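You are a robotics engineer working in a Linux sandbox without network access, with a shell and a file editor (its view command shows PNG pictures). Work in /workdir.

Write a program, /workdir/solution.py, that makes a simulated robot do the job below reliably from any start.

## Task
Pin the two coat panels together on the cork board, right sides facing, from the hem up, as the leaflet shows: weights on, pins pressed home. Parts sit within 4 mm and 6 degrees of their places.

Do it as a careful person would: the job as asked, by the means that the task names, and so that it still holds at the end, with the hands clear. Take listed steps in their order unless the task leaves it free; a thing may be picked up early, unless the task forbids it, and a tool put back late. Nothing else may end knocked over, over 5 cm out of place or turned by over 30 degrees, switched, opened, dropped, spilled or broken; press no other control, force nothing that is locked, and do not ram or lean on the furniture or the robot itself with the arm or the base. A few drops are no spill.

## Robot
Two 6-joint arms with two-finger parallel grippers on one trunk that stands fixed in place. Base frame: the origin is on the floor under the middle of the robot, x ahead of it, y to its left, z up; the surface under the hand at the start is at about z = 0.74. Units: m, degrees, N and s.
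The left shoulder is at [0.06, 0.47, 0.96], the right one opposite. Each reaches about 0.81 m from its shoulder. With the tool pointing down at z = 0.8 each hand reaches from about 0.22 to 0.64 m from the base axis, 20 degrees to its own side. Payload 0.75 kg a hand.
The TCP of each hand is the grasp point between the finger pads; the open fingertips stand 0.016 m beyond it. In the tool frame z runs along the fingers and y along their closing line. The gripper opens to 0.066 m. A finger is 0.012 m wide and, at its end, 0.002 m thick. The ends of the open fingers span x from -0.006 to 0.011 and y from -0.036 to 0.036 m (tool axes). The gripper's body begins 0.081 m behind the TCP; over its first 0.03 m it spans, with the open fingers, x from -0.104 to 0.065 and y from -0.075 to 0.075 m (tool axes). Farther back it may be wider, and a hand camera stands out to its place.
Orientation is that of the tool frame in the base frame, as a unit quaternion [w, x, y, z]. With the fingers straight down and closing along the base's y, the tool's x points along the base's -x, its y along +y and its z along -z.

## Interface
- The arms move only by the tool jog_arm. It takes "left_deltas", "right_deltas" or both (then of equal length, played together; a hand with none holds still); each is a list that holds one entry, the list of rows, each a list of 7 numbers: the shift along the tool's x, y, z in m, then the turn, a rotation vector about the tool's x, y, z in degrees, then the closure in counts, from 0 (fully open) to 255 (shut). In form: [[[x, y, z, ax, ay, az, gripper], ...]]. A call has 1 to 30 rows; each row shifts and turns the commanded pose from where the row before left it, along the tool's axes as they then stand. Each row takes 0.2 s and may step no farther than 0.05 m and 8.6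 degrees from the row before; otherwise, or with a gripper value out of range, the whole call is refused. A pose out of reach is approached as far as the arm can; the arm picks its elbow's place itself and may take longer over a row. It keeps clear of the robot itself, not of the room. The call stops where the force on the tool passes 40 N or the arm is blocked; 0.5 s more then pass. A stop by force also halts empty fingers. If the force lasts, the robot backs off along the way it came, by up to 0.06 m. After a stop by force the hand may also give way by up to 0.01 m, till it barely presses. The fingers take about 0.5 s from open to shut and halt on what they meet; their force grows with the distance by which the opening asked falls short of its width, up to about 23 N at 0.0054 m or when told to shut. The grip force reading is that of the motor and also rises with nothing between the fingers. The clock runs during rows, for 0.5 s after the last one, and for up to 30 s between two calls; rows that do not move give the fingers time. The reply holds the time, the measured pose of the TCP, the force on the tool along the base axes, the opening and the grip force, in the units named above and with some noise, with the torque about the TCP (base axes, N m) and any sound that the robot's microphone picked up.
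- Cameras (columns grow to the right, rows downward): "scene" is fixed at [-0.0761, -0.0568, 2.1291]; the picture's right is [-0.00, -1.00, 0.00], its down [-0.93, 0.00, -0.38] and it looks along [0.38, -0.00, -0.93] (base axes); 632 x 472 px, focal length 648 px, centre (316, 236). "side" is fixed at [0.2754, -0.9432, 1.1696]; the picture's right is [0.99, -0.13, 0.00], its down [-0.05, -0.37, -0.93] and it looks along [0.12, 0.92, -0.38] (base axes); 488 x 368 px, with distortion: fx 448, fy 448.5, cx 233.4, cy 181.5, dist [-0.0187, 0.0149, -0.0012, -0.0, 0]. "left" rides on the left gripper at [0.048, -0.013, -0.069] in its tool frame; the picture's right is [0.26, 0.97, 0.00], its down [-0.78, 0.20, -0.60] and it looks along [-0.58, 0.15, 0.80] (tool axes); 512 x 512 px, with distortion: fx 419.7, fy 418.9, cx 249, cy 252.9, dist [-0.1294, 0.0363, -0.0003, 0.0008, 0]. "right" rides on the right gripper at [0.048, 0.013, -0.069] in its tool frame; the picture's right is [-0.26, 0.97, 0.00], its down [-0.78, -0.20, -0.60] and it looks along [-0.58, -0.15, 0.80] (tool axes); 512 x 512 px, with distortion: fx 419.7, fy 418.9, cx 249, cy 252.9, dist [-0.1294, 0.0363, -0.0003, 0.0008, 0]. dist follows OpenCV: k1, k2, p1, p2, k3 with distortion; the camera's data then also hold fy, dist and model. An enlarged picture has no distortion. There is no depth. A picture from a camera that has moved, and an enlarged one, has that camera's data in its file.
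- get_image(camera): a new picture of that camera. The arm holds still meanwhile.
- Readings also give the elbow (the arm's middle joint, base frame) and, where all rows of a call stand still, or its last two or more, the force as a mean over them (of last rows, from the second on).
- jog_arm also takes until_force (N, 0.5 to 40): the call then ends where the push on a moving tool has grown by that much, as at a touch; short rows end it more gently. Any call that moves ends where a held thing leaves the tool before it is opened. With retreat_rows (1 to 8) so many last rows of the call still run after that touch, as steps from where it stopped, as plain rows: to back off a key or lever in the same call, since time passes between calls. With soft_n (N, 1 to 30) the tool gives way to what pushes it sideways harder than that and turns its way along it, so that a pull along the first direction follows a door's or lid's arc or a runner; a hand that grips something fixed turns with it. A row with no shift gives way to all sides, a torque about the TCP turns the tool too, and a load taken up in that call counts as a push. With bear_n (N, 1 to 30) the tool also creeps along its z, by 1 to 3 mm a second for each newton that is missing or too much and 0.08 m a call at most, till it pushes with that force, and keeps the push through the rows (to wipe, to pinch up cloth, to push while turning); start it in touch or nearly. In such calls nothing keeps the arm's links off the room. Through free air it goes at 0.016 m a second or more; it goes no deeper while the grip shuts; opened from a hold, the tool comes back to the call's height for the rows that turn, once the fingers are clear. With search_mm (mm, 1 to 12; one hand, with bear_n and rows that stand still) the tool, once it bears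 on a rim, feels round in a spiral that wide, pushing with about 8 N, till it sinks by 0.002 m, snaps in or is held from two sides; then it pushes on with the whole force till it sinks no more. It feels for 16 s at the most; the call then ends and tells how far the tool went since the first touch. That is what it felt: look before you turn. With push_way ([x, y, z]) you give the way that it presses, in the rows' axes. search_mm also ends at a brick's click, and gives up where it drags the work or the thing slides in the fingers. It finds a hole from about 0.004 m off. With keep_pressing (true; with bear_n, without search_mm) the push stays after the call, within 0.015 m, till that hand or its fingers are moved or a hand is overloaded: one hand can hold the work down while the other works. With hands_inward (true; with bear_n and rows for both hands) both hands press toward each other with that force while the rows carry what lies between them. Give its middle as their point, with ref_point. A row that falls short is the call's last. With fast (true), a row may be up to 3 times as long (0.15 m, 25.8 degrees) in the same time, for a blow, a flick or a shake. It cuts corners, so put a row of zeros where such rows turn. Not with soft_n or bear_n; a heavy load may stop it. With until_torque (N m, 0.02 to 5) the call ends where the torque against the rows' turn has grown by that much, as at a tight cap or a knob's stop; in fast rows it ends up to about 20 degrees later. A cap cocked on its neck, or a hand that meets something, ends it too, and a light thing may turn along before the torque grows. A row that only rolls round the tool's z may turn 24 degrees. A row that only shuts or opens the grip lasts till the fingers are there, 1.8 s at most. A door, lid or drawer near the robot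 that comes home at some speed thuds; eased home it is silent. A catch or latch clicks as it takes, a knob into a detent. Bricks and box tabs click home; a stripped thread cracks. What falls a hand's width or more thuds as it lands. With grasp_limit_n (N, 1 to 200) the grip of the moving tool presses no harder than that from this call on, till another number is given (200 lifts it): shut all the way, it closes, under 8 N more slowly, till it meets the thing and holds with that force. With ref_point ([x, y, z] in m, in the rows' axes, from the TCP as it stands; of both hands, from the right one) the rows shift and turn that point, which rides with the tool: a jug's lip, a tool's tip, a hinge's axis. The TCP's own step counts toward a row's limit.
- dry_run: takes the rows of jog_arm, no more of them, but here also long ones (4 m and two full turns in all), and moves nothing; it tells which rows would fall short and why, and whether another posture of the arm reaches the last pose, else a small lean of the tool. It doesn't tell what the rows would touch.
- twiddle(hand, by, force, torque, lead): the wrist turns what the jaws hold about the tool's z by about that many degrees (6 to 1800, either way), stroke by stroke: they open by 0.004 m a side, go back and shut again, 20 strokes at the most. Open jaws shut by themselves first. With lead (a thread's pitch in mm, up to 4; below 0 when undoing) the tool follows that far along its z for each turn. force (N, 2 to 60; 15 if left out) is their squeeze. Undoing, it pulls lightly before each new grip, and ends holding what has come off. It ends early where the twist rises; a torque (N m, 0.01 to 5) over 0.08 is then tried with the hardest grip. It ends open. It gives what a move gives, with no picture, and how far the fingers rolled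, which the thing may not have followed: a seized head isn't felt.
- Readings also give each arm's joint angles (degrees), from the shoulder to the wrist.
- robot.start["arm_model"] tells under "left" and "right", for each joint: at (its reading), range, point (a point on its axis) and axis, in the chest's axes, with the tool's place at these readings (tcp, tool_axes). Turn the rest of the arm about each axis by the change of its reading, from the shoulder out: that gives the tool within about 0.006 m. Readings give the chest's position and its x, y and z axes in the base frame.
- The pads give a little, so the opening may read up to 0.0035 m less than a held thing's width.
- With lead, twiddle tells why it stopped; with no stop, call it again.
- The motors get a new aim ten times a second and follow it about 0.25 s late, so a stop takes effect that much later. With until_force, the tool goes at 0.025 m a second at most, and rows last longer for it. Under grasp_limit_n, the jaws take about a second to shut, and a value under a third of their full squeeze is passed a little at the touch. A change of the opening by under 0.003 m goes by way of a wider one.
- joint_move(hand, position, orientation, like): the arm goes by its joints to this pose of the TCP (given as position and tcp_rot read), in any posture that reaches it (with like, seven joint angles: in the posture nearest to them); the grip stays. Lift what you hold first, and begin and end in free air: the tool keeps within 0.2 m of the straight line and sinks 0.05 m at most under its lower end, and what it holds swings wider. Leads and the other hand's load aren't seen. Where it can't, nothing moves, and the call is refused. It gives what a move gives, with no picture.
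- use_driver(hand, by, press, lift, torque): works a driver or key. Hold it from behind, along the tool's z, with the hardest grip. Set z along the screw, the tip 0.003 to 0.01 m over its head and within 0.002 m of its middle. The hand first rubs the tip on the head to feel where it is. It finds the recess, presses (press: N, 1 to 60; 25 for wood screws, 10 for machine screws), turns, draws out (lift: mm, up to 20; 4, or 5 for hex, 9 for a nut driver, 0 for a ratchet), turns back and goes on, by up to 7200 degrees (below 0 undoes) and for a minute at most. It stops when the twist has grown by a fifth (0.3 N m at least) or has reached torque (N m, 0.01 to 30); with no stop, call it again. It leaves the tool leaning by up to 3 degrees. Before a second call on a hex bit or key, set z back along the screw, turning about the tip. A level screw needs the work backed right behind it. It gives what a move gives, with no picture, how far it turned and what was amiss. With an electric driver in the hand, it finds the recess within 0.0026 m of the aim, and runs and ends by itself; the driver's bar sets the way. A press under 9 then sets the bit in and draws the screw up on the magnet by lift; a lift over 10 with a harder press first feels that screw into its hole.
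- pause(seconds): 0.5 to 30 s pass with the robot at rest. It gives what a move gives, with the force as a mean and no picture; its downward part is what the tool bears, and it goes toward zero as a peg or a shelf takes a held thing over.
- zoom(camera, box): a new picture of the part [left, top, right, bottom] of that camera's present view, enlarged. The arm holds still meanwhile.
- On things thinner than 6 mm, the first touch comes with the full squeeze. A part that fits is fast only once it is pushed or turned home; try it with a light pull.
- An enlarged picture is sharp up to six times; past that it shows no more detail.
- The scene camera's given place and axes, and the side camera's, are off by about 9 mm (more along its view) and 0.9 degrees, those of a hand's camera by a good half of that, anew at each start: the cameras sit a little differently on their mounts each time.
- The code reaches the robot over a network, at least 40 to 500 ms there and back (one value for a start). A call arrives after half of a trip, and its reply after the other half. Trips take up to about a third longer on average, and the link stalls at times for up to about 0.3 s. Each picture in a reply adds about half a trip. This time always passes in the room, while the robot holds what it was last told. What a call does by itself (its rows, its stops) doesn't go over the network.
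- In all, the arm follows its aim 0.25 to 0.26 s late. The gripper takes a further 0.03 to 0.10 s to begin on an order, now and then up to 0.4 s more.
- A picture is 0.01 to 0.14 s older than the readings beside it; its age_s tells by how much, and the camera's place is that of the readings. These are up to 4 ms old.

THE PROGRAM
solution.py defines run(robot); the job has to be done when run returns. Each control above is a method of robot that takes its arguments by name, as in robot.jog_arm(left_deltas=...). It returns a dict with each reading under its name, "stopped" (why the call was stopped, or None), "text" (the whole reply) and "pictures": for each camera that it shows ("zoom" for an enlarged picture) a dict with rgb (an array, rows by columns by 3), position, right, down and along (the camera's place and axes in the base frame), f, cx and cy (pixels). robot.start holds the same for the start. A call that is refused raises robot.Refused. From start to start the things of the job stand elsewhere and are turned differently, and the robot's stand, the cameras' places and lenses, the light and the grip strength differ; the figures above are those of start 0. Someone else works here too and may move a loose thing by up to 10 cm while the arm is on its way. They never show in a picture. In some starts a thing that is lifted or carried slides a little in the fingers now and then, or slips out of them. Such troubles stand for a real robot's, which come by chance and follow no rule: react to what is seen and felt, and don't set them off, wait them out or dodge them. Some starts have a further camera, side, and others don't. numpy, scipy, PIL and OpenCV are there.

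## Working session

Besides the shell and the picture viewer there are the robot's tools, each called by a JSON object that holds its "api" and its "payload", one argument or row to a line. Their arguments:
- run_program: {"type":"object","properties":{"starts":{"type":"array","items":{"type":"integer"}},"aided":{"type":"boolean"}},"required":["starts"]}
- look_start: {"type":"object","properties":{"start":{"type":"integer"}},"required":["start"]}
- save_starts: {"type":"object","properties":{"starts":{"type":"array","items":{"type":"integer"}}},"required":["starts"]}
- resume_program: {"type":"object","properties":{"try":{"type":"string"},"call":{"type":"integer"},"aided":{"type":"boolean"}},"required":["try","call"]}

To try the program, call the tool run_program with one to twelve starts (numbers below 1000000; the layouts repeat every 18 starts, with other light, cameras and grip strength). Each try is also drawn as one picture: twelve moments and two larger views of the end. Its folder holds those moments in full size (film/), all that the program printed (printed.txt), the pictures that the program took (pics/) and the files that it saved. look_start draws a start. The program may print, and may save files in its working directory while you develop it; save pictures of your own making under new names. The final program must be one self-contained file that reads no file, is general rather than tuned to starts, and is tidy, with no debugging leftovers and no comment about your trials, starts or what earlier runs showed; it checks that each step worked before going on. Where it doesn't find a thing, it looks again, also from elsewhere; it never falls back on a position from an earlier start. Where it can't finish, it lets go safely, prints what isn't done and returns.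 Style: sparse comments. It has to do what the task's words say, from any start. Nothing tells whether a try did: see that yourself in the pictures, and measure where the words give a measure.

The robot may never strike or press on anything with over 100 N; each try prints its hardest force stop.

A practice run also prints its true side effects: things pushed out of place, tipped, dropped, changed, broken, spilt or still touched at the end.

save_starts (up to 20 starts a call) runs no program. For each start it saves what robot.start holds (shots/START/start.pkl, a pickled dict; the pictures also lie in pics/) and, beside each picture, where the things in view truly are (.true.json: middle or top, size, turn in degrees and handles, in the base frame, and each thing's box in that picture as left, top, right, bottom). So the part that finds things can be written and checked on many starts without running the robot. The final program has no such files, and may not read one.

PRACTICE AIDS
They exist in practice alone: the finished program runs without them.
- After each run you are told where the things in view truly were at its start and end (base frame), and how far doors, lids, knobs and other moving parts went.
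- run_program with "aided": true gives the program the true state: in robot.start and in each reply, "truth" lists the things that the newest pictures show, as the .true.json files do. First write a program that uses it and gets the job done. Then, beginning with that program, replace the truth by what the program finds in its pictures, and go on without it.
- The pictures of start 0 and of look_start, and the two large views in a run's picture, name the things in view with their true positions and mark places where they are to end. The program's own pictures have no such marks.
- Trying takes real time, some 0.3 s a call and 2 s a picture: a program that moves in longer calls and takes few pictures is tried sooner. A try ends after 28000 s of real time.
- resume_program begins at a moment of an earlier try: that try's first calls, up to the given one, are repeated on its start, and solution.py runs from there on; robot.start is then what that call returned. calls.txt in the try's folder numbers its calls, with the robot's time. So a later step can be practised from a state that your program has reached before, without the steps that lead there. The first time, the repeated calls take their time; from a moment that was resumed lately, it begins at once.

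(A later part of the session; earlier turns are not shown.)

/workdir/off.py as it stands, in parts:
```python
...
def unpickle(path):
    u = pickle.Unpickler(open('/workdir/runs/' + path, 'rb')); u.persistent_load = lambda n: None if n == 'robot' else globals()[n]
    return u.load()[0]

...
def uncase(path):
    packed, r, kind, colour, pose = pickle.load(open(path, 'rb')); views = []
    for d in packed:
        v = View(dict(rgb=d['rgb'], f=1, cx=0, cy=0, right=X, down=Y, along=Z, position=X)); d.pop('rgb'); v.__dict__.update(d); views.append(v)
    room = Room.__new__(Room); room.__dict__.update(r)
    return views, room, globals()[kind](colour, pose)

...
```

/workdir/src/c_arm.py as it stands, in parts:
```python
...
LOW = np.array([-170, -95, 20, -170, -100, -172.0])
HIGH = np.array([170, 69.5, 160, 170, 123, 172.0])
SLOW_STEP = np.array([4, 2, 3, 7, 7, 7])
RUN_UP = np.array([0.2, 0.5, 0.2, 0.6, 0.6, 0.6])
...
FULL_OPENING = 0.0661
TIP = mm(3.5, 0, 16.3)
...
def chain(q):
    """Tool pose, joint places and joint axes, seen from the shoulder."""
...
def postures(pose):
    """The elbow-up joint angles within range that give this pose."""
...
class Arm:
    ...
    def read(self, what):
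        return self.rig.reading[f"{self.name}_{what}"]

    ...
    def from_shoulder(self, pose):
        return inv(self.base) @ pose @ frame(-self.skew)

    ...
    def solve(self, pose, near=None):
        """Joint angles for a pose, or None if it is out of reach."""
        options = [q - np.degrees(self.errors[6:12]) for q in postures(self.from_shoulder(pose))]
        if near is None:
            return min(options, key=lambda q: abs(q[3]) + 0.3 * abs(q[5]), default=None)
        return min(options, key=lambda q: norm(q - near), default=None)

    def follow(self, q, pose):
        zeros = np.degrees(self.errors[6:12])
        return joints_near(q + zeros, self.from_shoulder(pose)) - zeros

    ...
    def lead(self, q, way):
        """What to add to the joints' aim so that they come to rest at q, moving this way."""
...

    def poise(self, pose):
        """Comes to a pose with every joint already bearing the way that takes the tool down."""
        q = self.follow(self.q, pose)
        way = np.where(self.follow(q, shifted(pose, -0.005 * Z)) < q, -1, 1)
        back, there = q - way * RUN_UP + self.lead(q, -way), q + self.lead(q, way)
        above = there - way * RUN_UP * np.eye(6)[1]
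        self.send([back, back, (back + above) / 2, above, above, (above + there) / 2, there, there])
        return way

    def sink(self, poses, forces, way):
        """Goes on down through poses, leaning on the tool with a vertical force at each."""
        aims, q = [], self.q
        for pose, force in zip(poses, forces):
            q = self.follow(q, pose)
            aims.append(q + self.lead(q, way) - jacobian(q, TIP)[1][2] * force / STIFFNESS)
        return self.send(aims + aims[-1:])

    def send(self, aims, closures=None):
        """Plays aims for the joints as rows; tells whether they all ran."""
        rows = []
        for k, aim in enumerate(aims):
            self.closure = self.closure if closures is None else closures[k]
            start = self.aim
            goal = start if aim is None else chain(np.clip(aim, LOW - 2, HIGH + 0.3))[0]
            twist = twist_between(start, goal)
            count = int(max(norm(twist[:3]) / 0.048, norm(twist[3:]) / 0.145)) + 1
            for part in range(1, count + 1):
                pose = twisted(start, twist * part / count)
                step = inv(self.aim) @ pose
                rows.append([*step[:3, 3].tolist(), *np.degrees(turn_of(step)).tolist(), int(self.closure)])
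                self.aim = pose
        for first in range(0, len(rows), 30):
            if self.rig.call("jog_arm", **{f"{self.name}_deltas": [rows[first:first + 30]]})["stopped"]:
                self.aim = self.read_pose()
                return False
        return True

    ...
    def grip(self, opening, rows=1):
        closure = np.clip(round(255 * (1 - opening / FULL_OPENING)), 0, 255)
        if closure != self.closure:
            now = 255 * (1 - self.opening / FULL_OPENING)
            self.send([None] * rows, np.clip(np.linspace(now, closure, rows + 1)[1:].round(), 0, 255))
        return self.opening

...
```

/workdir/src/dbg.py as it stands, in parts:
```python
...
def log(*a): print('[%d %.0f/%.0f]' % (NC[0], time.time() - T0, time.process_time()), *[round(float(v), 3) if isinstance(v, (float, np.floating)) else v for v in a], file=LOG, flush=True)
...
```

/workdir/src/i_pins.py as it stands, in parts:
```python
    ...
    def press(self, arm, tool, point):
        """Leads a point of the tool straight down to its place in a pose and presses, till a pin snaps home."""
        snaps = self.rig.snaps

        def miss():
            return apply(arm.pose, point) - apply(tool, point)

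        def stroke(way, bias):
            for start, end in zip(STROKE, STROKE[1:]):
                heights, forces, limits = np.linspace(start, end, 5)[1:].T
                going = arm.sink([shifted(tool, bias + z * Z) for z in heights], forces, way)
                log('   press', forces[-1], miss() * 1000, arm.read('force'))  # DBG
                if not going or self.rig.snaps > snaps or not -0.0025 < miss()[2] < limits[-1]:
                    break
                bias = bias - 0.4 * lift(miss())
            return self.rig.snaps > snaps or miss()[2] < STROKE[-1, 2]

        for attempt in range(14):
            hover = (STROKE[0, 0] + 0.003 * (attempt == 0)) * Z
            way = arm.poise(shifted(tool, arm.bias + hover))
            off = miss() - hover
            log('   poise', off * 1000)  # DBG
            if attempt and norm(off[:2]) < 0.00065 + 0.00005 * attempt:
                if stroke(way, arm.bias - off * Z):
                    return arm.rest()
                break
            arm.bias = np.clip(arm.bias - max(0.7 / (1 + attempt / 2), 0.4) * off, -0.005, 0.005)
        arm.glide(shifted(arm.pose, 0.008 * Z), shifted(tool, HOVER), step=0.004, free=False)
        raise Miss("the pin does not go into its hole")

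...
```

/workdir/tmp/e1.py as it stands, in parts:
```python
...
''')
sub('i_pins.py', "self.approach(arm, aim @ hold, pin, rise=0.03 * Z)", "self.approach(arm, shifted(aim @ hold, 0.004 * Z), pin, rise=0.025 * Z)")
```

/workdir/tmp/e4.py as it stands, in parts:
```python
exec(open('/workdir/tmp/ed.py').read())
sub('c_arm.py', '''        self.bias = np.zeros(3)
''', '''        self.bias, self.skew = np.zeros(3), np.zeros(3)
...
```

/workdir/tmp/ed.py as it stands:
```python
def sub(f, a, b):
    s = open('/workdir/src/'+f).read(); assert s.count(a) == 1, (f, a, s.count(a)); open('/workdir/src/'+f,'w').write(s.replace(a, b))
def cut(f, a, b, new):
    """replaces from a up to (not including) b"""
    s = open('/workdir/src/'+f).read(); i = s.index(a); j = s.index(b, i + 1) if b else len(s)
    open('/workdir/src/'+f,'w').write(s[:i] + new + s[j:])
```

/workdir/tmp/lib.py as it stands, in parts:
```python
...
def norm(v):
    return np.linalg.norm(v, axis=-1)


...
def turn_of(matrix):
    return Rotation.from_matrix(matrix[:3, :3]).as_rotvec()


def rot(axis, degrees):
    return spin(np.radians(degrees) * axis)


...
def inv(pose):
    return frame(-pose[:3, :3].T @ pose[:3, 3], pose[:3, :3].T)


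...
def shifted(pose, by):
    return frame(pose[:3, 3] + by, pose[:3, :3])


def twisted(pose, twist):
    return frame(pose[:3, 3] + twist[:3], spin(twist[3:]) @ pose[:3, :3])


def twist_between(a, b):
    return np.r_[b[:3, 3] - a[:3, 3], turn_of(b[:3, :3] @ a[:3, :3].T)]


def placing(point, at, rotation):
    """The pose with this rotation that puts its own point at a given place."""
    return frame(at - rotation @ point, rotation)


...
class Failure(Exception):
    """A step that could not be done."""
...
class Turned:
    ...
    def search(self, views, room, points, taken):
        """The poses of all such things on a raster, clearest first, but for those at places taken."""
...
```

```bash
cd /workdir && for s in 54 60 68 71 75 209 59; do grep -E "FAILURE|STOPPED" runs/050_start$s/log.txt | cut -c1-110 | sed "s/^/$s /"; done; W=140 ./R 050_start70 172 190 "fix|board|dump|starts|seen|cheapest|RAISED|REFUSED"; W=140 ./R 050_start56 247 252 "fix|board|dump|starts|seen|cheapest|RAISED|REFUSED"
```

```text
54 [267 1038/101] FAILURE the pin does not go into its hole 
60 [195 622/76] FAILURE the weight is not on its ring 
60 [328 1141/147] FAILURE there is no way to grip the white pin 
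68 [408 1584/173] FAILURE there is no way to set the white pin 
68 [544 2038/232] FAILURE the pin does not go into its hole 
68 [569 2140/264] FAILURE the white pin is not where it was 
71 [216 793/105] FAILURE the red pin was stuck in the block 
75 [122 435/59] FAILURE the brass weight is not where it was 
75 [283 1228/136] FAILURE the white pin was stuck in the block 
209 [349 1382/152] FAILURE the white pin is not where it was 
59 [145 487/75] STOPPED jog_arm stopped in row 1 (left hand): the held thing left the tool; the commanded p
59 [146 489/76] FAILURE the brass weight slipped 
59 [259 1025/132] FAILURE the white pin was stuck in the block 
59 [561 2583/269] FAILURE there is no way to get there with the right hand 
172 narrow panel 0.963 [-0.2 -0.2 -0.] [-0. 0. 0.1]
172 wide panel 0.938 [0.6 0.6 -0.] [-0. 0. 0.1]
172 STEP 5 lay the narrow panel True clock 326.1
172 fetch left brass weight 0.168 tilt 0.0 h -8.0
175 inspect brass weight [45.12 401.12 14.] now [0.16 0.33 0.] 0.0
175 shown brass weight 0.732 0.976 247 [45.3 401.5 14.] [0. -0. -0.] [-0. -0. 1.]
176 l miss [-0.5 1.8 -1.2] 0.2 F [2 0 -1] o 39.1
177 l miss [-0.7 0.1 -1.7] 0.2 F [4 0 -1] o 39.1
178 l miss [-0.2 -0.3 -1.5] 0.1 F [3 -1 -2] o 39.1
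179 l miss [-0.2 0.1 -1.4] 0.1 F [3 -1 0] o 30.7
181 shown brass weight 0.72 0.976 222 [44.9 402.1 51.6] [-0.1 0.7 -8.4] [0.01 0. 1.]
181 held [-0.2 -0.1 -0.2] [-0.1 0.4 -0.] 0.031
184 shown brass weight 0.741 1.0 228 [-115. 23.8 39.7] [0.6 0.3 -52.8] [-0. -0.01 1.]
184 held [-1.9 -0.4 -1.2] [0.3 0.6 -0.] 0.031
185 l miss [-0.6 0.8 2.7] 0.6 F [-2 1 -1] o 30.7
186 l miss [-0. 0.1 2.5] 0.2 F [1 -1 1] o 30.7
189 inspect brass weight [-114.74 25.2 32.] now [1.56 -2.36 -0.] 0.0
189 shown brass weight 0.762 0.976 245 [-113.2 22.8 32.] [-0. -0. -0.] [-0. 0. 1.]
189 FAILURE the weight is not on its ring 
190 TRUTH side [3 0 14] 0/0 front [3 -29 16] 0/0 b[-149 370 13]/0 b[2 -3 31]/0 p[-143 -257 2]/90 p[-146 -421 2]/90 p[-60 -313 16]/0 p[-84 -4
247 inspect brass weight [-114.79 25.13 32.] now [0.56 -1.45 -0.] 0.0
247 shown brass weight 0.742 1.0 248 [-114.2 23.7 32.] [-0. -0. 0.] [-0. 0. 1.]
247 WEIGHT [0.56 -1.45 -0.] 0.0
247 STEP 6 set weight 1 True clock 467.2
247 fetch left brass weight 0.225 tilt 0.0 h -8.0
251 inspect brass weight [-162.63 337.23 14.] now [-0.04 4.16 -2.11] 104.496
251 shown brass weight 0.177 0.0 222 [-162.7 341.4 11.9] [80.4 -78.7 -60.5] [-0.97 -0.03 -0.25]
251 FAILURE the brass weight is not where it was 
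252 TRUTH side [3 50 14] 0/0 front [3 22 16] 0/0 b[-93 330 13]/0 b[0 48 31]/0 p[-175 -257 2]/90 p[-163 -356 2]/90 p[-95 -220 2]/90 p[-6 -362
```

```bash
cd /workdir && W=125 ./R 050_start54 205 268 "fix|board|dump|starts|seen|cheapest|RAISED|REFUSED|shown|poise|r miss" | tail -34;  W=125 ./R 050_start68 490 545 "fix|board|dump|starts|seen|cheapest|RAISED|REFUSED|shown|poise|r miss|hole" | tail -22
```

```text
205 narrow panel 0.963 [-0.5 -0.2 0.] [-0. 0. 0.]
205 wide panel 0.98 [-0. 0.6 0.] [0. 0. 0.]
205 fetch right red pin 0.836 tilt 44.0 h -0.332
208 inspect red pin [-110.06 -312.44 24.] now [0.47 0.69 0.01] 2.739
212 tug 5.5 [-1.16 -0.14 3.83] 42.827 [1.3, -0.4, -1.4] 9.6
213 tug 12.0 [-1.68 -0.46 11.27] 42.655 [3.9, -0.7, -1.7] 9.6
215 held [0.3 1.1 0.5] [1.7 1.5 -0.] 0.01
224 hole 0.833 [0.18 0.36 -0.04]
224 hole 1.0 [0.15 -0.06 0.04]
224 sight [-1.9 0.3 0.6] [-0.9 -2.7 0.] point [0.8 -0.47 9.95] axis [-1.9 -2.23]
229 press 0.5 [2.47 2.36 10.4] [-5.5, -6.7, 13.3]
235 hole 0.833 [0.25 0.54 -0.08]
235 hole 1.0 [0.42 -0.17 0.09]
235 sight [-0. -0.1 0.] [0.1 -0.6 0.] point [2.04 2.09 9.82] axis [-0.28 -0.95]
241 press 0.5 [1.88 1.94 10.4] [-5.4, -7.4, 13.4]
247 hole 0.792 [0.29 0.46 0.02]
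247 hole 1.0 [0.48 -0.05 0.29]
247 sight [-0.2 0. 0.1] [0.1 0.7 -0.] point [1.66 0.7 10.11] axis [0.18 0.27]
255 press 0.5 [2.22 1.91 9.99] [-5.0, -6.9, 13.1]
261 hole 0.833 [0.21 0.63 -0.17]
261 hole 1.0 [0.41 -0.16 0.09]
261 sight [0.2 -0. 0.] [-0.2 0.6 -0.] point [2.52 1.76 10.19] axis [-0.02 0.2]
266 press 0.5 [2.22 1.97 10.2] [-6.8, -7.6, 14.9]
267 FAILURE the pin does not go into its hole 
268 TRUTH side [2 -49 14] 0/0 front [2 -78 16] 0/0 b[0 -51 31]/0 b[1 -51 31]/0 p[2 -49 40]/1 p[-143 -418 2]/90 p[-80 -324 2]/
490 NOTE jog_arm ["right hand out of reach, approached as far as the arm can: row 1 (row 1: the arm can't take that pose from
508 sight [1.4 -0.4 -0.4] [1.1 -0. 0.] point [2.25 12.62 63.1] axis [-1.94 -2.31]
528 sight [0.9 -0.1 -0.3] [-0.2 0.6 -0.] point [3.27 11.74 63.18] axis [-2.65 -1.16]
544 FAILURE the pin does not go into its hole 
545 TRUTH side [3 1 14] 0/0 front [3 -29 16] 0/0 b[1 -1 31]/0 b[0 1 31]/0 p[0 -1 20]/0 p[-1 0 21]/0 p[0 0 21]/0 p[0 0 20]/0 p
```

```bash
cd /workdir && W=125 ./R 050_start54 225 242 "fix|board|dump|starts|seen|cheapest|RAISED|REFUSED|shown|r miss|hole"; W=125 ./R 050_start54 285 330 "fix|board|dump|starts|seen|cheapest|RAISED|REFUSED|shown|r miss|tug|loose" | head -24; W=420 ./R 050_start68 478 492 "fix|board|dump|starts|seen|RAISED|shown|r miss|hole" | head -14; ./K 050_start54 224 235 4 0.55
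```

```text
227 poise [1.78 2.01 1.56]
228 poise [0.51 0.3 0.46]
229 press 0.5 [2.47 2.36 10.4] [-5.5, -6.7, 13.3]
235 sight [-0. -0.1 0.] [0.1 -0.6 0.] point [2.04 2.09 9.82] axis [-0.28 -0.95]
238 poise [0.12 0.72 -0.59]
239 poise [-0.58 -0.51 0.89]
240 poise [0.59 0.09 -0.34]
241 press 0.5 [1.88 1.94 10.4] [-5.4, -7.4, 13.4]
287 narrow panel 0.777 [-0.3 -0.3 0.] [-0. 0. -0.]
287 wide panel 0.992 [0.1 0.6 0.] [0. 0. 0.]
289 narrow panel 0.901 [-0.5 -0.1 0.] [-0. 0. 0.]
289 wide panel 0.99 [-0.1 0.6 0.] [0. 0. 0.]
289 fetch right red pin 1.012 tilt 49.0 h -0.473
292 inspect red pin [-19.28 -281.15 5.5] now [-0.43 -0.24 0.] 0.23
299 held [0. 1.3 -0.5] [1.2 5.1 -0.] 0.01
309 hole 0.958 [0.03 0.48 -0.15]
309 hole 1.0 [0.4 -0.27 -0.15]
309 sight [-0.5 0. 0.2] [-0.3 -4.1 0.] point [2.14 1.87 10.52] axis [-1.65 -3.98]
312 poise [0.39 -0.81 -1.33]
313 poise [-0.86 -0.37 0.05]
314 poise [-0.21 -0.99 -0.78]
315 poise [0.48 0.96 1.56]
316 poise [-0.39 -0.39 0.05]
317 press 0.5 [-1.05 -0.46 4.71] [-6.2, -7.5, 6.7]
318 NOTE jog_arm ['heard: snap']
318 press 3.0 [-0.92 -0.37 1.33] [-4.8, -3.4, 8.8]
322 PIN 1 [1.05 -0.16 0.16] [0.39 0.16]
322 STEP 8 set pin 1 True clock 637.0
326 narrow panel 0.867 [-0.4 -0.1 0.] [-0. 0. 0.]
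326 wide panel 0.979 [-0. 0.6 0.] [0. 0. 0.]
326 fetch right white pin 0.594 tilt 54.0 h -0.562
329 inspect white pin [-53.23 -421.93 5.5] now [-0.58 -0.13 -0.] 0.327
478 poise [0.64 2.51 22.48]
479 poise [-0.37 3.38 23.58]
480 poise [-0.89 2.56 22.79]
481 poise [0.51 3.17 23.21]
482 poise [0.4 2.64 24.2]
483 poise [0.25 3.05 24.]
484 cheapest watch the pin 2.202
488 sight [0.8 0.2 -0.3] [-0.3 3.4 -0.] point [0.78 4.52 37.63] axis [-1.63 -0.36]
488 REFUSED joint_move it found no way there; nothing moved
490 NOTE jog_arm ["right hand out of reach, approached as far as the arm can: row 1 (row 1: the arm can't take that pose from this posture; short by 0.007 m and 4.0 degrees)"]
490 poise [0.72 7.05 33.59]
491 poise [0.5 7.37 51.65]
492 poise [1.22 7.41 49.16]
```

View /workdir/tmp/m.png

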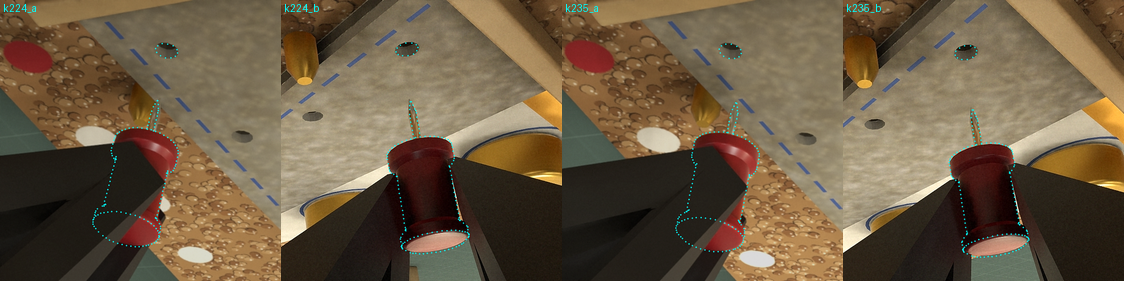

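```bash
cd /workdir && cat > tmp/strokes.py <<'E'
import glob,re,sys,numpy as np
np.set_printoptions(precision=1,suppress=True)
V=lambda s: np.array(s.split(),float)
rows=[]
for r in sorted(sum([glob.glob('/workdir/runs/%s*'%p) for p in sys.argv[1:]],[])):
    cur=None; pin=1; n=0; nar=wid=np.zeros(3)
    for l in open(r+'/log.txt'):
        if m:=re.search(r'STEP \d+ set pin (\d)',l): pin=int(m[1])+1
        if m:=re.search(r'narrow panel [\d.]+ \[([^\]]*)\]',l): nar=V(m[1])
        if m:=re.search(r'wide panel [\d.]+ \[([^\]]*)\]',l): wid=V(m[1])
        if m:=re.search(r'\] fetch (\w)\w+ .* tilt ([\d.]+)',l): arm,tilt=m[1],float(m[2])
        if m:=re.search(r'poise \[([^\]]*)\]',l): p=V(m[1]); n+=1; cur=None
        if m:=re.search(r'press ([\d.]+) \[([^\]]*)\]',l):
            if cur is None: cur=dict(r=r.split('start')[-1],pin=pin,arm=arm,tilt=tilt,p=p,n=n,nar=nar,wid=wid,s=[]); rows.append(cur); n=0
            cur['s'].append(V(m[2]))
ok=[c for c in rows if c['s'][-1][2]<4.5]
print(len(rows),'strokes',len(ok),'ok; poise mean',np.mean([c['p'] for c in ok],0),'first stage',np.mean([c['s'][0] for c in ok],0),np.std([c['s'][0] for c in ok],0),'poises',np.mean([c['n'] for c in rows]))
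print('first-stage heights', np.histogram([c['s'][0][2] for c in ok],np.arange(2,11))[0])
for c in rows:
    if c['s'][-1][2]>=4.5: print(c['r'],c['pin'],c['arm'],c['tilt'],c['p'],'nar',c['nar'][:2],'wid',c['wid'][:2],'->',c['s'][0],c['s'][-1] if len(c['s'])>1 else '')
E
python3 tmp/strokes.py 045 050 | tr -s ' '
```

```text
180 strokes 155 ok; poise mean [-0. 0. 0.] first stage [-0. -0. 5.7] [0.7 0.6 1. ] poises 3.933333333333333
first-stage heights [ 0 5 35 54 45 9 6 1]
44 1 r 49.0 [ 0.3 0.1 -0.7] nar [-0.1 0.5] wid [0.2 0.3] -> [ 2.4 2.3 11.7] 
44 1 r 49.0 [-0.4 -0.1 -1.1] nar [-0.1 0.5] wid [0.2 0.3] -> [ 1.6 2.1 11.3] 
44 1 r 49.0 [ 0.2 -0.3 -1.1] nar [-0.1 0.5] wid [0.2 0.3] -> [ 2.3 1.9 10.8] 
44 2 r 54.0 [-0.4 0.6 0. ] nar [-0.1 0.6] wid [0.2 0.3] -> [0.7 1.6 8.9] [1.3 2.8 8.7]
44 2 r 54.0 [ 0.1 -0.8 -0.9] nar [-0.1 0.6] wid [0.2 0.3] -> [ 2.7 1.7 10.6] 
44 4 r 54.0 [0.6 0.2 1.8] nar [-0.2 0.5] wid [0.2 0.3] -> [ 2.8 3.3 11.6] 
44 4 r 54.0 [ 0.4 -0.3 1.2] nar [-0.2 0.5] wid [0.2 0.3] -> [ 2.4 1.4 11.2] 
44 4 r 54.0 [0.3 0.7 0.3] nar [-0.2 0.5] wid [0.2 0.3] -> [ 2. 2.6 11.3] 
44 4 r 54.0 [ 0. -0.5 0.6] nar [-0.2 0.5] wid [0.2 0.3] -> [ 1.9 1.6 10.3] 
44 4 r 54.0 [ 0.8 -0.1 0.9] nar [-0.2 0.6] wid [0.2 0.3] -> [ 1.8 1.3 10.2] 
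44 7 r 57.0 [ 0.2 -0.4 -0.6] nar [-0.1 0.3] wid [-0. 0.3] -> [ 2.7 1.4 11.6] 
44 7 r 57.0 [0.1 0.7 0.3] nar [-0.1 0.3] wid [-0. 0.3] -> [ 3.1 2.6 12. ] 
51 3 r 49.0 [ 0.5 -0.3 1. ] nar [-0.2 0.7] wid [0.5 0.8] -> [ 3.2 1.9 10.8] 
54 1 r 44.0 [0.5 0.3 0.5] nar [-0.5 -0.2] wid [-0. 0.6] -> [ 2.5 2.4 10.4] 
54 1 r 44.0 [ 0.6 0.1 -0.3] nar [-0.5 -0.2] wid [-0. 0.6] -> [ 1.9 1.9 10.4] 
54 1 r 44.0 [ 0.4 -0.4 0.1] nar [-0.5 -0.2] wid [-0. 0.6] -> [ 2.2 1.9 10. ] 
54 1 r 44.0 [-0. 0.1 0.8] nar [-0.5 -0.2] wid [-0. 0.6] -> [ 2.2 2. 10.2] 
54 4 r 49.0 [ 0.2 0.5 -1.1] nar [-0.4 -0.1] wid [-0.1 0.6] -> [ 1.9 1.3 10.5] 
54 4 r 49.0 [ 0.1 -0.3 0.1] nar [-0.4 -0.1] wid [-0.1 0.6] -> [ 2.3 1.4 10.7] 
54 6 r 54.0 [ 0.4 0.2 -0.5] nar [-0.4 0. ] wid [-0.1 0.6] -> [ 1.8 0.9 10.6] 
60 1 r 49.0 [-0.1 0.4 0.4] nar [-0.3 -0.2] wid [0.5 0.4] -> [3.2 0.7 9.6] 
60 3 r 49.0 [-0.3 0.4 -0.6] nar [0. 0.1] wid [0.8 0.4] -> [ 1.3 2.4 10.2] 
70 2 r 54.0 [-0.3 -0.5 0.9] nar [-0.2 -0.2] wid [0.5 0.6] -> [1.9 0.9 8.7] [2.4 1.4 8.6]
70 2 r 54.0 [ 0. 0.3 -0.1] nar [-0.2 -0.2] wid [0.5 0.6] -> [1.2 0.3 7.9] [1.8 1.4 8. ]
70 2 r 54.0 [-0.3 -0.7 -0.4] nar [-0.2 -0.2] wid [0.5 0.6] -> [ 0.2 -0.3 7.8] [0.8 0.8 7.3]
```

```bash
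cd /workdir && cat >> tmp/strokes.py <<'E'
print()
for r in sorted({c['r'] for c in rows},key=int):
    o=[c for c in ok if c['r']==r and c['arm']=='r']
    if o: print(r,len(o),'fail',len([c for c in rows if c['r']==r])-len([c for c in ok if c['r']==r]),'poise',np.mean([c['p'] for c in o],0),'first',np.mean([c['s'][0] for c in o],0),np.std([c['s'][0] for c in o],0),'last',np.mean([c['s'][-1] for c in o],0),np.std([c['s'][-1] for c in o],0))
E
python3 tmp/strokes.py 045 050 | tr -s ' ' | sed -n '/^$/,$p'; W=125 ./R 045_start44 200 330 "fix|board|dump|starts|seen|cheapest|RAISED|REFUSED|shown|[rl] miss|tug|loose|poise|\w+ panel|inspect|TRUTH|NOTE" | grep -E "sight|press|PIN|hole" | head -30
```

```text
37 6 fail 0 poise [ 0.1 -0. 0.2] first [ 0. -0.3 5.5] [0.7 0.3 0.7] last [ 0.5 -0.3 -1.4] [0.3 0.4 0.5]
39 7 fail 0 poise [-0. -0. 0.2] first [0.7 0. 6. ] [0.5 0.4 1.8] last [ 0.9 -0.2 -0.5] [0.2 0.3 0.6]
40 9 fail 0 poise [-0.1 -0. -0.1] first [ 0.3 -0.6 5.5] [0.5 0.3 1.1] last [ 0.4 -0.7 -1.1] [0.3 0.2 0.4]
44 9 fail 12 poise [-0.2 0. 0.1] first [-0.3 0.4 6.3] [0.4 0.7 0.6] last [-0.4 0.7 0.5] [0.6 0.8 0.6]
46 5 fail 0 poise [-0.2 -0.2 0.1] first [-0.7 0.7 5.7] [0.4 0.1 0.4] last [-0.5 0.9 0.5] [0.3 0.2 0.6]
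47 8 fail 0 poise [-0.1 0.1 0.4] first [ 0.6 -0.5 5.8] [0.4 0.4 0.8] last [ 0.6 -1. -1.8] [0.4 0.3 0.3]
48 9 fail 0 poise [-0.1 0.1 -0.4] first [ 0.7 -0.5 5.5] [0.4 0.5 0.8] last [ 0.6 -0.5 -1.5] [0.3 0.3 0.5]
51 9 fail 1 poise [-0.2 0.1 -0.7] first [-0.3 0.4 6.4] [0.3 0.3 0.9] last [-0.2 0.7 0.8] [0.2 0.3 0.4]
54 9 fail 7 poise [-0.1 -0.1 0.3] first [-0.8 -0.1 5.3] [0.3 0.5 0.9] last [-0.6 0.2 0.1] [0.4 0.4 0.7]
56 5 fail 0 poise [-0.1 0.2 0.3] first [-0.8 -0.1 5.2] [0.2 0.2 0.7] last [-0.9 0.1 -0.6] [0.2 0.2 0.6]
59 9 fail 0 poise [ 0.1 0.1 -0.2] first [0.5 0.1 6.5] [0.7 0.3 1.3] last [ 0.8 -0.5 -0.7] [0.6 0.5 0.7]
60 9 fail 2 poise [-0.1 0. -0.3] first [-0.4 -0.1 5.2] [0.5 0.3 0.4] last [-0.2 0.1 -0.5] [0.3 0.4 0.6]
63 6 fail 0 poise [0. 0. 0.5] first [ 0.4 -0.7 4.6] [0.4 0.2 1. ] last [ 0.5 -0.7 -2. ] [0.2 0.2 0.8]
67 7 fail 0 poise [ 0.1 -0.1 0.4] first [-0.5 -0.1 5.5] [0.4 0.5 0.5] last [-0.5 0.1 0.1] [0.2 0.2 0.6]
68 9 fail 0 poise [ 0. -0.1 0. ] first [0.5 0.1 5.7] [0.3 0.4 1.2] last [ 0.7 -0.1 -0.3] [0.5 0.5 0.7]
70 8 fail 3 poise [-0.4 -0.2 -0. ] first [-0.8 0.4 5.7] [0.3 0.5 1.2] last [-0.9 0.6 -0.2] [0.3 0.6 0.6]
71 9 fail 0 poise [0. 0.2 0.3] first [-0.6 0.8 6.4] [0.4 0.4 0.8] last [-0.7 0.9 0.8] [0.3 0.2 0.7]
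75 9 fail 0 poise [0.1 0.1 0.1] first [0.3 0.1 5.3] [0.5 0.5 0.9] last [ 1. -0.6 -1.2] [0.3 0.4 0.6]
209 8 fail 0 poise [ 0.3 -0. 0.2] first [ 0.1 -0.1 5.9] [0.2 0.3 0.6] last [ 0.2 -0.1 -1.3] [0.2 0.4 0.6]
205 press 0.5 [1.63 2.12 11.27] [-4.0, -4.8, 9.8]
210 hole 0.75 [-0.08 -0.35 0.18]
210 hole 0.458 [-0.77 0.85 0.07]
210 sight [-0.5 0.2 0.] [-1. 3.4 0.] point [-0.43 -2.29 8.54] axis [1.28 3.13]
214 press 0.5 [2.33 1.95 10.83] [-4.3, -4.1, 8.8]
219 hole 0.792 [-0. -0.33 0.25]
219 hole 0.833 [-1.37 1.48 0.12]
219 sight [0.1 -2.1 0.4] [-0.9 4.4 -0.] point [1.48 -3.73 9.55] axis [1.78 4.01]
224 press 0.5 [-0.03 -0.37 5.88] [-4.8, -5.3, 6.9]
225 press 3.0 [0.44 0.4 1.99] [-2.4, -3.3, 8.0]
226 press 5.0 [0.55 0.08 0.16] [0.1, 0.1, 10.0]
230 PIN 1 [-0.95 1.63 -0.69] [1.93 2.12]
251 hole 0.75 [-0.21 -0.69 0.09]
251 hole 1.0 [-1.52 1.01 -0.17]
251 sight [1. -2. 0.2] [0.9 -1.5 0.] point [3.14 -0.23 9.84] axis [0.13 -1.84]
262 press 0.5 [0.72 1.56 8.93] [-5.0, -3.9, 7.5]
263 press 3.0 [1.28 2.81 8.66] [-4.4, -3.9, 11.5]
268 hole 0.708 [-0.26 -0.42 -0.11]
268 hole 0.0 [0.74 -0.46 0.18]
268 sight [-0.3 0.4 0.6] [-0. 0.9 -0.] point [1.06 -1.78 7.89] axis [0.43 0.88]
278 press 0.5 [2.69 1.73 10.58] [-4.2, -4.5, 7.7]
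283 hole 0.833 [-0.14 -0.58 0.15]
283 hole 1.0 [-1.48 0.94 -0.3]
283 sight [-0.1 -0.5 0.6] [-0. 3.1 0.] point [2.4 -2.35 9.1] axis [1.49 2.54]
287 press 0.5 [0.13 -0.12 6.11] [-5.9, -4.0, 7.3]
288 press 3.0 [0.16 0.39 2.55] [-2.9, -3.3, 7.8]
289 press 5.0 [0.3 0.35 0.16] [-2.8, -2.3, 10.9]
293 PIN 2 [-1.02 1.4 -1.05] [-0.8 -1.75]
314 hole 0.833 [-0.11 -0.46 0.09]
314 hole 1.0 [-1.42 0.82 -0.32]
```

```bash
cd /workdir && W=330 ./R 050_start68 448 477 "fix|board|dump|starts|seen|RAISED|shown|r miss|hole" | tail -22; ./S 050_start68 | tail -2 | head -1;  ./K 050_start68 460 490 4 0.55
```

```text
449 cheapest set a white pin 0.65
449 fetch right white pin 0.65 tilt 49.0 h -0.473
449 cheapest grip the white pin 0.428
450 cheapest get there with the right hand 0.4
454 inspect white pin [0. -200. 5.5] now [-0.41 0.43 0.] 0.037
454 cheapest grip the white pin 0.454
459 held [-0.5 -1.2 -1.3] [0.9 8.8 -0.] 0.01
459 cheapest set the white pin 0.299
459 cheapest get there with the right hand 0.267
460 REFUSED joint_move it found no way there; nothing moved
464 cheapest watch the pin 2.117
468 sight [-0.4 0.1 0.5] [-0.4 -8.9 -0.] point [1.19 2.49 13.22] axis [-5.82 -7.18]
470 NOTE jog_arm ["right hand out of reach, approached as far as the arm can: row 1 (row 1: the arm can't take that pose from this posture; short by 0.005 m and 2.0 degrees)"]
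470 poise [-1.22 -2.67 -0.8]
471 poise [0.39 11.62 32.84]
472 poise [0.14 4.17 24.72]
473 poise [0.5 2.37 24.5]
474 poise [0.46 3.04 23.25]
475 poise [0.21 2.58 24.51]
476 poise [0.38 3.4 25.25]
477 poise [0.4 2.79 22.02]
0:13@113 1:33@188 2:53@240 3:53@240 4:75@276 5:111@356 6:128@404 7:146@453 8:182@571 9:213@689 10:248@816 11:278@940 12:326@1136 13:361@1312 14:393@1533 15:616@2349 16:672@2615 17:689@2681 18:689@2681 19:689@2681
```

```bash
cd /workdir && grep -c "out of reach" runs/045*/log.txt runs/050*/log.txt | grep -v ":0" | xargs; grep -h "out of reach" runs/045*/log.txt runs/050*/log.txt | sed -E 's/.*as far as the arm can: //' | cut -c1-170 | head -12; cat > tmp/q.py <<'E'
exec(open('/workdir/off.py').read())
job = unpickle('050_start68/step14.pkl'); arm = job.right
views, room, pin = uncase('/workdir/runs/050_start68/c468_sight.pkl')
tool = views[1].pose @ inv(twisted(arm.mount, arm.errors[12:]))
print(postures(arm.from_shoulder(tool)), np.degrees(arm.errors[6:12]))
for t in (3, 6, 9, 12): print(t, postures(arm.from_shoulder(tool @ placing(TIP, TIP, rot(Y, -t)))), arm.follow(arm.solve(tool), tool @ placing(TIP, TIP, rot(Y, -t))))
E
python3 tmp/q.py
```

```text
runs/045_start37/log.txt:1 runs/050_start68/log.txt:2
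row 5 (row 5: the arm can't take that pose from this posture; short by 0.01 m and 1.0 degrees)"]
row 1 (row 1: the arm can't take that pose from this posture; short by 0.005 m and 2.0 degrees)"]
row 1 (row 1: the arm can't take that pose from this posture; short by 0.007 m and 4.0 degrees)"]
[array([  45.78,   48.71,   81.09,  144.12,    9.93, -149.32]), array([ 45.78,  48.71,  81.09, -35.88,  -9.93,  30.68])] [ 1.2  -0.33 -0.09 -2.53  0.36  1.98]
3 [array([  45.67,   49.1 ,   82.68,  154.55,   14.41, -159.78]), array([ 45.67,  49.1 ,  82.68, -25.45, -14.41,  20.22])] [ 44.47  49.43  82.77 -22.92 -14.77  18.24]
6 [array([  45.57,   49.68,   84.01,  159.84,   19.05, -165.11]), array([ 45.57,  49.68,  84.01, -20.16, -19.05,  14.89])] [ 44.37  50.01  84.09 -17.63 -19.42  12.91]
9 [array([  45.47,   50.43,   85.06,  162.97,   23.71, -168.27]), array([ 45.47,  50.43,  85.06, -17.03, -23.71,  11.73])] [ 44.27  50.76  85.15 -14.5  -24.07   9.75]
12 [array([  45.38,   51.35,   85.85,  165.01,   28.31, -170.35]), array([ 45.38,  51.35,  85.85, -14.99, -28.31,   9.65])] [ 44.18  51.68  85.94 -12.46 -28.68   7.68]
```

```bash
cd /workdir && cat > tmp/e5.py <<'E'
exec(open('/workdir/tmp/ed.py').read())
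cut('c_arm.py', '    def poise(self, pose):', '    def sink(', '''    def poise(self, pose):
        """Comes to a pose with the joints that take the tool down already bearing that way."""
        q = self.follow(self.q, pose)
        step = self.follow(q, shifted(pose, -0.005 * Z)) - q
        way, needed = np.where(step < 0, -1, 1), abs(step) > 0.025
        back, there = q - way * RUN_UP + self.lead(q, -way), q + self.lead(q, way)
        above = there - way * RUN_UP * np.eye(6)[1]
        self.send([back, back, (back + above) / 2, above, above, (above + there) / 2, there,
                   q + self.lead(q, way * needed)])
        return way * needed

''')
sub('c_arm.py', '''        rows = []
        for k, aim in enumerate(aims):
            self.closure = self.closure if closures is None else closures[k]
            start = self.aim
            goal = start if aim is None else chain(np.clip(aim, LOW - 2, HIGH + 0.3))[0]
            twist = twist_between(start, goal)
            count = int(max(norm(twist[:3]) / 0.048, norm(twist[3:]) / 0.145)) + 1
            for part in range(1, count + 1):
                pose = twisted(start, twist * part / count)
                step = inv(self.aim) @ pose
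                rows.append([*step[:3, 3].tolist(), *np.degrees(turn_of(step)).tolist(), int(self.closure)])
                self.aim = pose
        for first''', '''        rows = []
        for before, aim in zip([self.q, *aims], aims):
            start = self.aim
            twist = twist_between(start, chain(np.clip(aim, LOW - 2, HIGH + 0.3))[0])
            count = int(max(norm(twist[:3]) / 0.048, norm(twist[3:]) / 0.145, abs(aim - before)[3] / SLOW_STEP[3])) + 1
            for part in range(1, count + 1):
                pose = twisted(start, twist * part / count)
                step = inv(self.aim) @ pose
                rows.append([*step[:3, 3].tolist(), *np.degrees(turn_of(step)).tolist(), self.closure])
                self.aim = pose
        return self.play(rows)

    def play(self, rows):
        for first''')
sub('c_arm.py', 'def send(self, aims, closures=None):', 'def send(self, aims):')
sub('c_arm.py', '''        closure = np.clip(round(255 * (1 - opening / FULL_OPENING)), 0, 255)
        if closure != self.closure:
            now = 255 * (1 - self.opening / FULL_OPENING)
            self.send([None] * rows, np.clip(np.linspace(now, closure, rows + 1)[1:].round(), 0, 255))
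''', '''        shares = np.linspace(self.opening, np.clip(opening, 0, FULL_OPENING), rows + 1)[1:] / FULL_OPENING
        closures = [round(255 * (1 - share)) for share in np.clip(shares, 0, 1).tolist()]
        if closures[-1] != self.closure:
            self.closure = closures[-1]
            self.play([[0] * 6 + [closure] for closure in closures])
''')
sub('i_pins.py', '''            if attempt and norm(off[:2])''', '''            if norm(off) > 0.012:
                raise Failure(f"the {arm.name} arm does not follow its aim")
            if attempt and norm(off[:2])''')
E
python3 tmp/e5.py; W=150 ./R 050_start209 343 350 "fix|board|dump|starts|seen|cheapest|RAISED|REFUSED"; grep -E "^\[(3[5-9][0-9]|1[0-9]) .*loose" runs/050_start209/log.txt | tr -s ' ' | cut -c1-220;  W=250 ./R 050_start68 560 570 "fix|board|dump|starts|seen|cheapest|RAISED|REFUSED|\w+ panel"; grep -E "^\[(5[7-9][0-9]) .*loose" runs/050_start68/log.txt | tr -s ' ' | cut -c1-220
```

```text
344 PIN 5 [1.11 0.64 -1.01] [1.06 0.37]
344 shown red pin 0.721 1.0 167 [-5.7 -31. 28.] [-0.4 1.1 -0.] [0.02 0.01 1.]
344 STEP 12 set pin 5 True clock 694.0
344 fetch left white pin 0.912 tilt 49.0 h -0.473
349 inspect white pin [-48.15 245.3 13.5] now [10.38 7.63 -8.] 141.75
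349 shown white pin 0.028 0.0 64 [-37.8 252.9 5.5] [82.9 -41.5 -41.5] [-0.8 -0.6 -0.]
349 FAILURE the white pin is not where it was 
350 TRUTH side [3 1 14] 0/0 front [3 -28 16] 0/0 b[0 1 31]/0 b[2 -1 31]/0 p[0 -1 20]/1 p[-64 -408 2]/90 p[0 0 20]/0 p[0 0 21]/0 p[0 0 21]/0 p[-13 -385
[15 167/30] loose b[-110 351 14]^ b[ 55 455 10]^ r[ 130 -290 5] r[ -49 -264 6] r[-177 -276 6] w[ 57 -278 5] w[ -87 -255 5] w[ 56 -416 6] w[ -60 -404 5] w[ -8 -387 6] w[ -35 -358 24]^ w[-48 245 13]
[367 1427/178] loose r[ 129 -291 6] w[ 57 -278 5] w[ -60 -405 6] w[ -9 -388 6]
564 shown red pin 0.555 1.0 144 [80.2 -280.1 5.5] [53.3 89.8 89.8] [0.88 0.48 -0.]
564 shown white pin 0.784 1.0 141 [-0.6 -198.8 5.5] [81.1 46.3 46.3] [0.86 -0.51 -0.]
564 loose r[80 -280 5] w[-1 -199 6]
566 restage right white pin [-0.6 -198.8 5.5] [81.1 46.3 46.3] to [0. -160. 5.5] [64.3 -76.6 -76.6] hold [11.9 0. -3.] [-0. -90. -0.]
569 inspect white pin [-0.65 -198.77 5.5] now [-6.75 2.49 -0.] 46.884
569 shown white pin 0.068 0.0 122 [-7.4 -196.3 5.5] [60.8 81.1 81.1] [0.96 0.28 0.]
569 FAILURE the white pin is not where it was 
570 TRUTH side [3 1 14] 0/0 front [3 -29 16] 0/0 b[1 -1 31]/0 b[0 1 31]/0 p[0 -1 20]/0 p[-1 0 21]/0 p[0 0 21]/0 p[0 0 20]/0 p[0 0 20]/0 p[-42 -120 3]/90 p[0 -1 21]/0 p[-1 0 20]/0 p[75 -283 2]/90 board [0. -0.] 0 s[248 53 121]/0
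[585 2175/284] loose r[ 80 -280 5] w[ -37 -122 6]
```

```bash
cd /workdir && ls && cat build.sh && wc -l src/*.py && cat exp/full.py && cat src/dbg.py
```

```text
K
L
R
S
__pycache__
build.sh
exp
mont.py
off.py
pics
runs
shots
solution.py
src
start0
tmp
#!/bin/bash
# usage: build.sh [experiment.py]  -> debug build with the experiment's run() last
cd /workdir; cat src/[a-z]_*.py src/dbg.py $1 > solution.py; python3 -m py_compile solution.py
   265 src/a_geom.py
    57 src/b_kit.py
   379 src/c_arm.py
   373 src/d_vision.py
    73 src/dbg.py
    67 src/e_room.py
   220 src/e_turned.py
   163 src/f_job.py
   242 src/g_panels.py
   348 src/h_things.py
   203 src/i_pins.py
  2390 total
FROM, UNTIL = None, 99
def run(robot):
    job, first = (load(robot, '/workdir/runs/%s/step%d.pkl' % FROM), FROM[1] + 1) if FROM else (Job(robot), 0)
    go(job, first)
def go(job, first):
    for k, (name, step) in list(enumerate(job.steps()))[first:UNTIL + 1]:
        ok = job.attempt(step); log('STEP', k, name, ok, 'clock', job.rig.reading['clock'])
        if not ok: break
        pass
        dump(job, 'step%d' % k)
    job.attempt(job.clear); truth(job, True); log('END', ok, 'snaps', job.rig.snaps)
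import time, pickle, traceback
np.set_printoptions(precision=2, suppress=True, linewidth=220)
LOG = open('log.txt', 'w'); T0 = time.time(); NC = [0]
def log(*a): print('[%d %.0f/%.0f]' % (NC[0], time.time() - T0, time.process_time()), *[round(float(v), 3) if isinstance(v, (float, np.floating)) else v for v in a], file=LOG, flush=True)
def show(T): return '%s %s' % ((T[:3, 3] * 1000).round(1), np.degrees(turn_of(T)).round(1))
_call = Rig.call
def call(self, control, **k):
    NC[0] += 1
    try: r = _call(self, control, **k)
    except Exception as e:
        NC[0] -= 1; log('REFUSED', control, e); raise
    if r.get('stopped'): log('STOPPED', control, r['stopped'][:75])
    extra = [l for l in r['text'].split('\n') if 'clock' in r and not l.startswith(('clock', 'left_', 'right_', 'chest', 'left joints', 'right joints', 'stops so far'))]
    if extra and not r.get('stopped'): log('NOTE', control, extra)
    if r.get('truth'): self.truth = r['truth']
    return r
Rig.call = call
def side(job, P, k=6):
    if 'side' not in job.rig.robot.start['pictures']: return
    v = View(job.rig.robot.start['pictures']['side']); v.pose = job.right.stand @ inv(job.right.shoulder) @ v.given
    job.rig.picture('side', zoom_box(v, v.project(np.array([P])), v.size[0] / k))
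def armstate(a, goal=None):
    log('  ', a.name[0], *(('miss', ((apply(a.pose, TIP) - apply(goal, TIP)) * 1000).round(1), round(float(np.degrees(norm(twist_between(goal, a.pose)[3:]))), 1)) if goal is not None else (a.q.round(),)), 'F', np.round(a.read('force')).astype(int), 'o', round(a.opening * 1000, 1))
VERBOSE = False
def overlay(view, pts, name, k=1):
    img = cv2.resize(view.rgb, None, fx=k, fy=k, interpolation=cv2.INTER_CUBIC)
    for p in view.project(pts): cv2.circle(img, tuple(np.round((p + .5) * k - .5).astype(int).tolist()), 1, (0, 255, 255), -1)
    cv2.imwrite('k%03d_%s.png' % (NC[0], name), np.clip(img[..., ::-1], 0, 255).astype(np.uint8))
def keep(job, arm, panel, name):
    pts = np.r_[panel.corners(), apply(panel.pose, HOLES)]
    overlay(arm.photo(), pts, name)
def drawn(view, thing, pose, name, more=np.zeros((0, 3))):
    overlay(view, np.r_[apply(pose, thing.contour(apply(inv(pose), view.pose[:3, 3]))[0]), more], name)
class _P(pickle.Pickler):
    def persistent_id(s, o):
        if o is s.robot: return 'robot'
        if isinstance(o, type) and globals().get(o.__name__) is o and o.__module__ == Rig.__module__: return o.__name__
def dump(job, name, what=None):
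    with open(name + '.pkl', 'wb') as f:
        p = _P(f); p.robot = job.rig.robot; p.dump((job if what is None else what, NC[0]))
    log('dump', name)
def load(robot, path):
    u = pickle.Unpickler(open(path, 'rb')); u.persistent_load = lambda n: robot if n == 'robot' else globals()[n]
    job, NC[0] = u.load(); return job
def truth(job, everything=False):
    """true places relative to the nominal board, in mm"""
    T = job.rig.call('get_image', camera='scene').get('truth')
    if not T: return
    T = T if isinstance(T, list) else T.get('things', T)
    mat = lift(np.round(((job.right.shoulder @ inv(job.right.stand))[:3, 3] - (.44, .01, 0)) / .05) * .05 + (.44, .01, 0), .752); out = []
    for t in T:
        c = np.array(t['centre']) - mat; n = t['name']
        if 'pinning' in n: out.append('board %s %.0f' % (c[:2] * 1000, t['yaw'] + 90))
        elif 'panel' in n: out.append('%s %s %.0f/%d' % (n.split()[1], (c * 1000).round().astype(int), t['yaw'] + 90, t['tilt']))
        elif 'tilt' in t and 'kit' not in n and (everything or abs(c[1]) < .1):
            d = min((c - h for h in (RINGS if 'weight' in n else HOLES)), key=norm) if abs(c[1]) < .1 else c
            out.append('%s%s/%d' % (n[0], (d * 1000).round().astype(int), t['tilt']))
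    log('TRUTH', ' '.join(out))
_load = load
def load(robot, path):
    job = _load(robot, path)
    if not hasattr(job, 'snapped'):
        job.panels = job.wide, job.narrow; job.shunned = []; job.snapped = None
        for a in job.arms: a.gaze = a.mount[:3, :3] @ unit(np.array([0, -0.3, 1]))
    for a in job.arms: a.__dict__.setdefault('skew', np.zeros(3))
    return job

def case(name, views, room, thing, more=None):
    packed = [dict(rgb=v.rgb.astype(np.uint8), f=v.f, c=v.c, dist=v.dist, pose=v.pose, hidden=v.hidden) for v in views]
    pickle.dump((packed, room.__dict__, type(thing).__name__, getattr(thing, "colour", (thing.name, more)), thing.pose), open('c%03d_%s.pkl' % (NC[0], name), 'wb'))
_init = Failure.__init__
def init(self, *a): log('RAISED', *a); _init(self, *a)
Failure.__init__ = init
```

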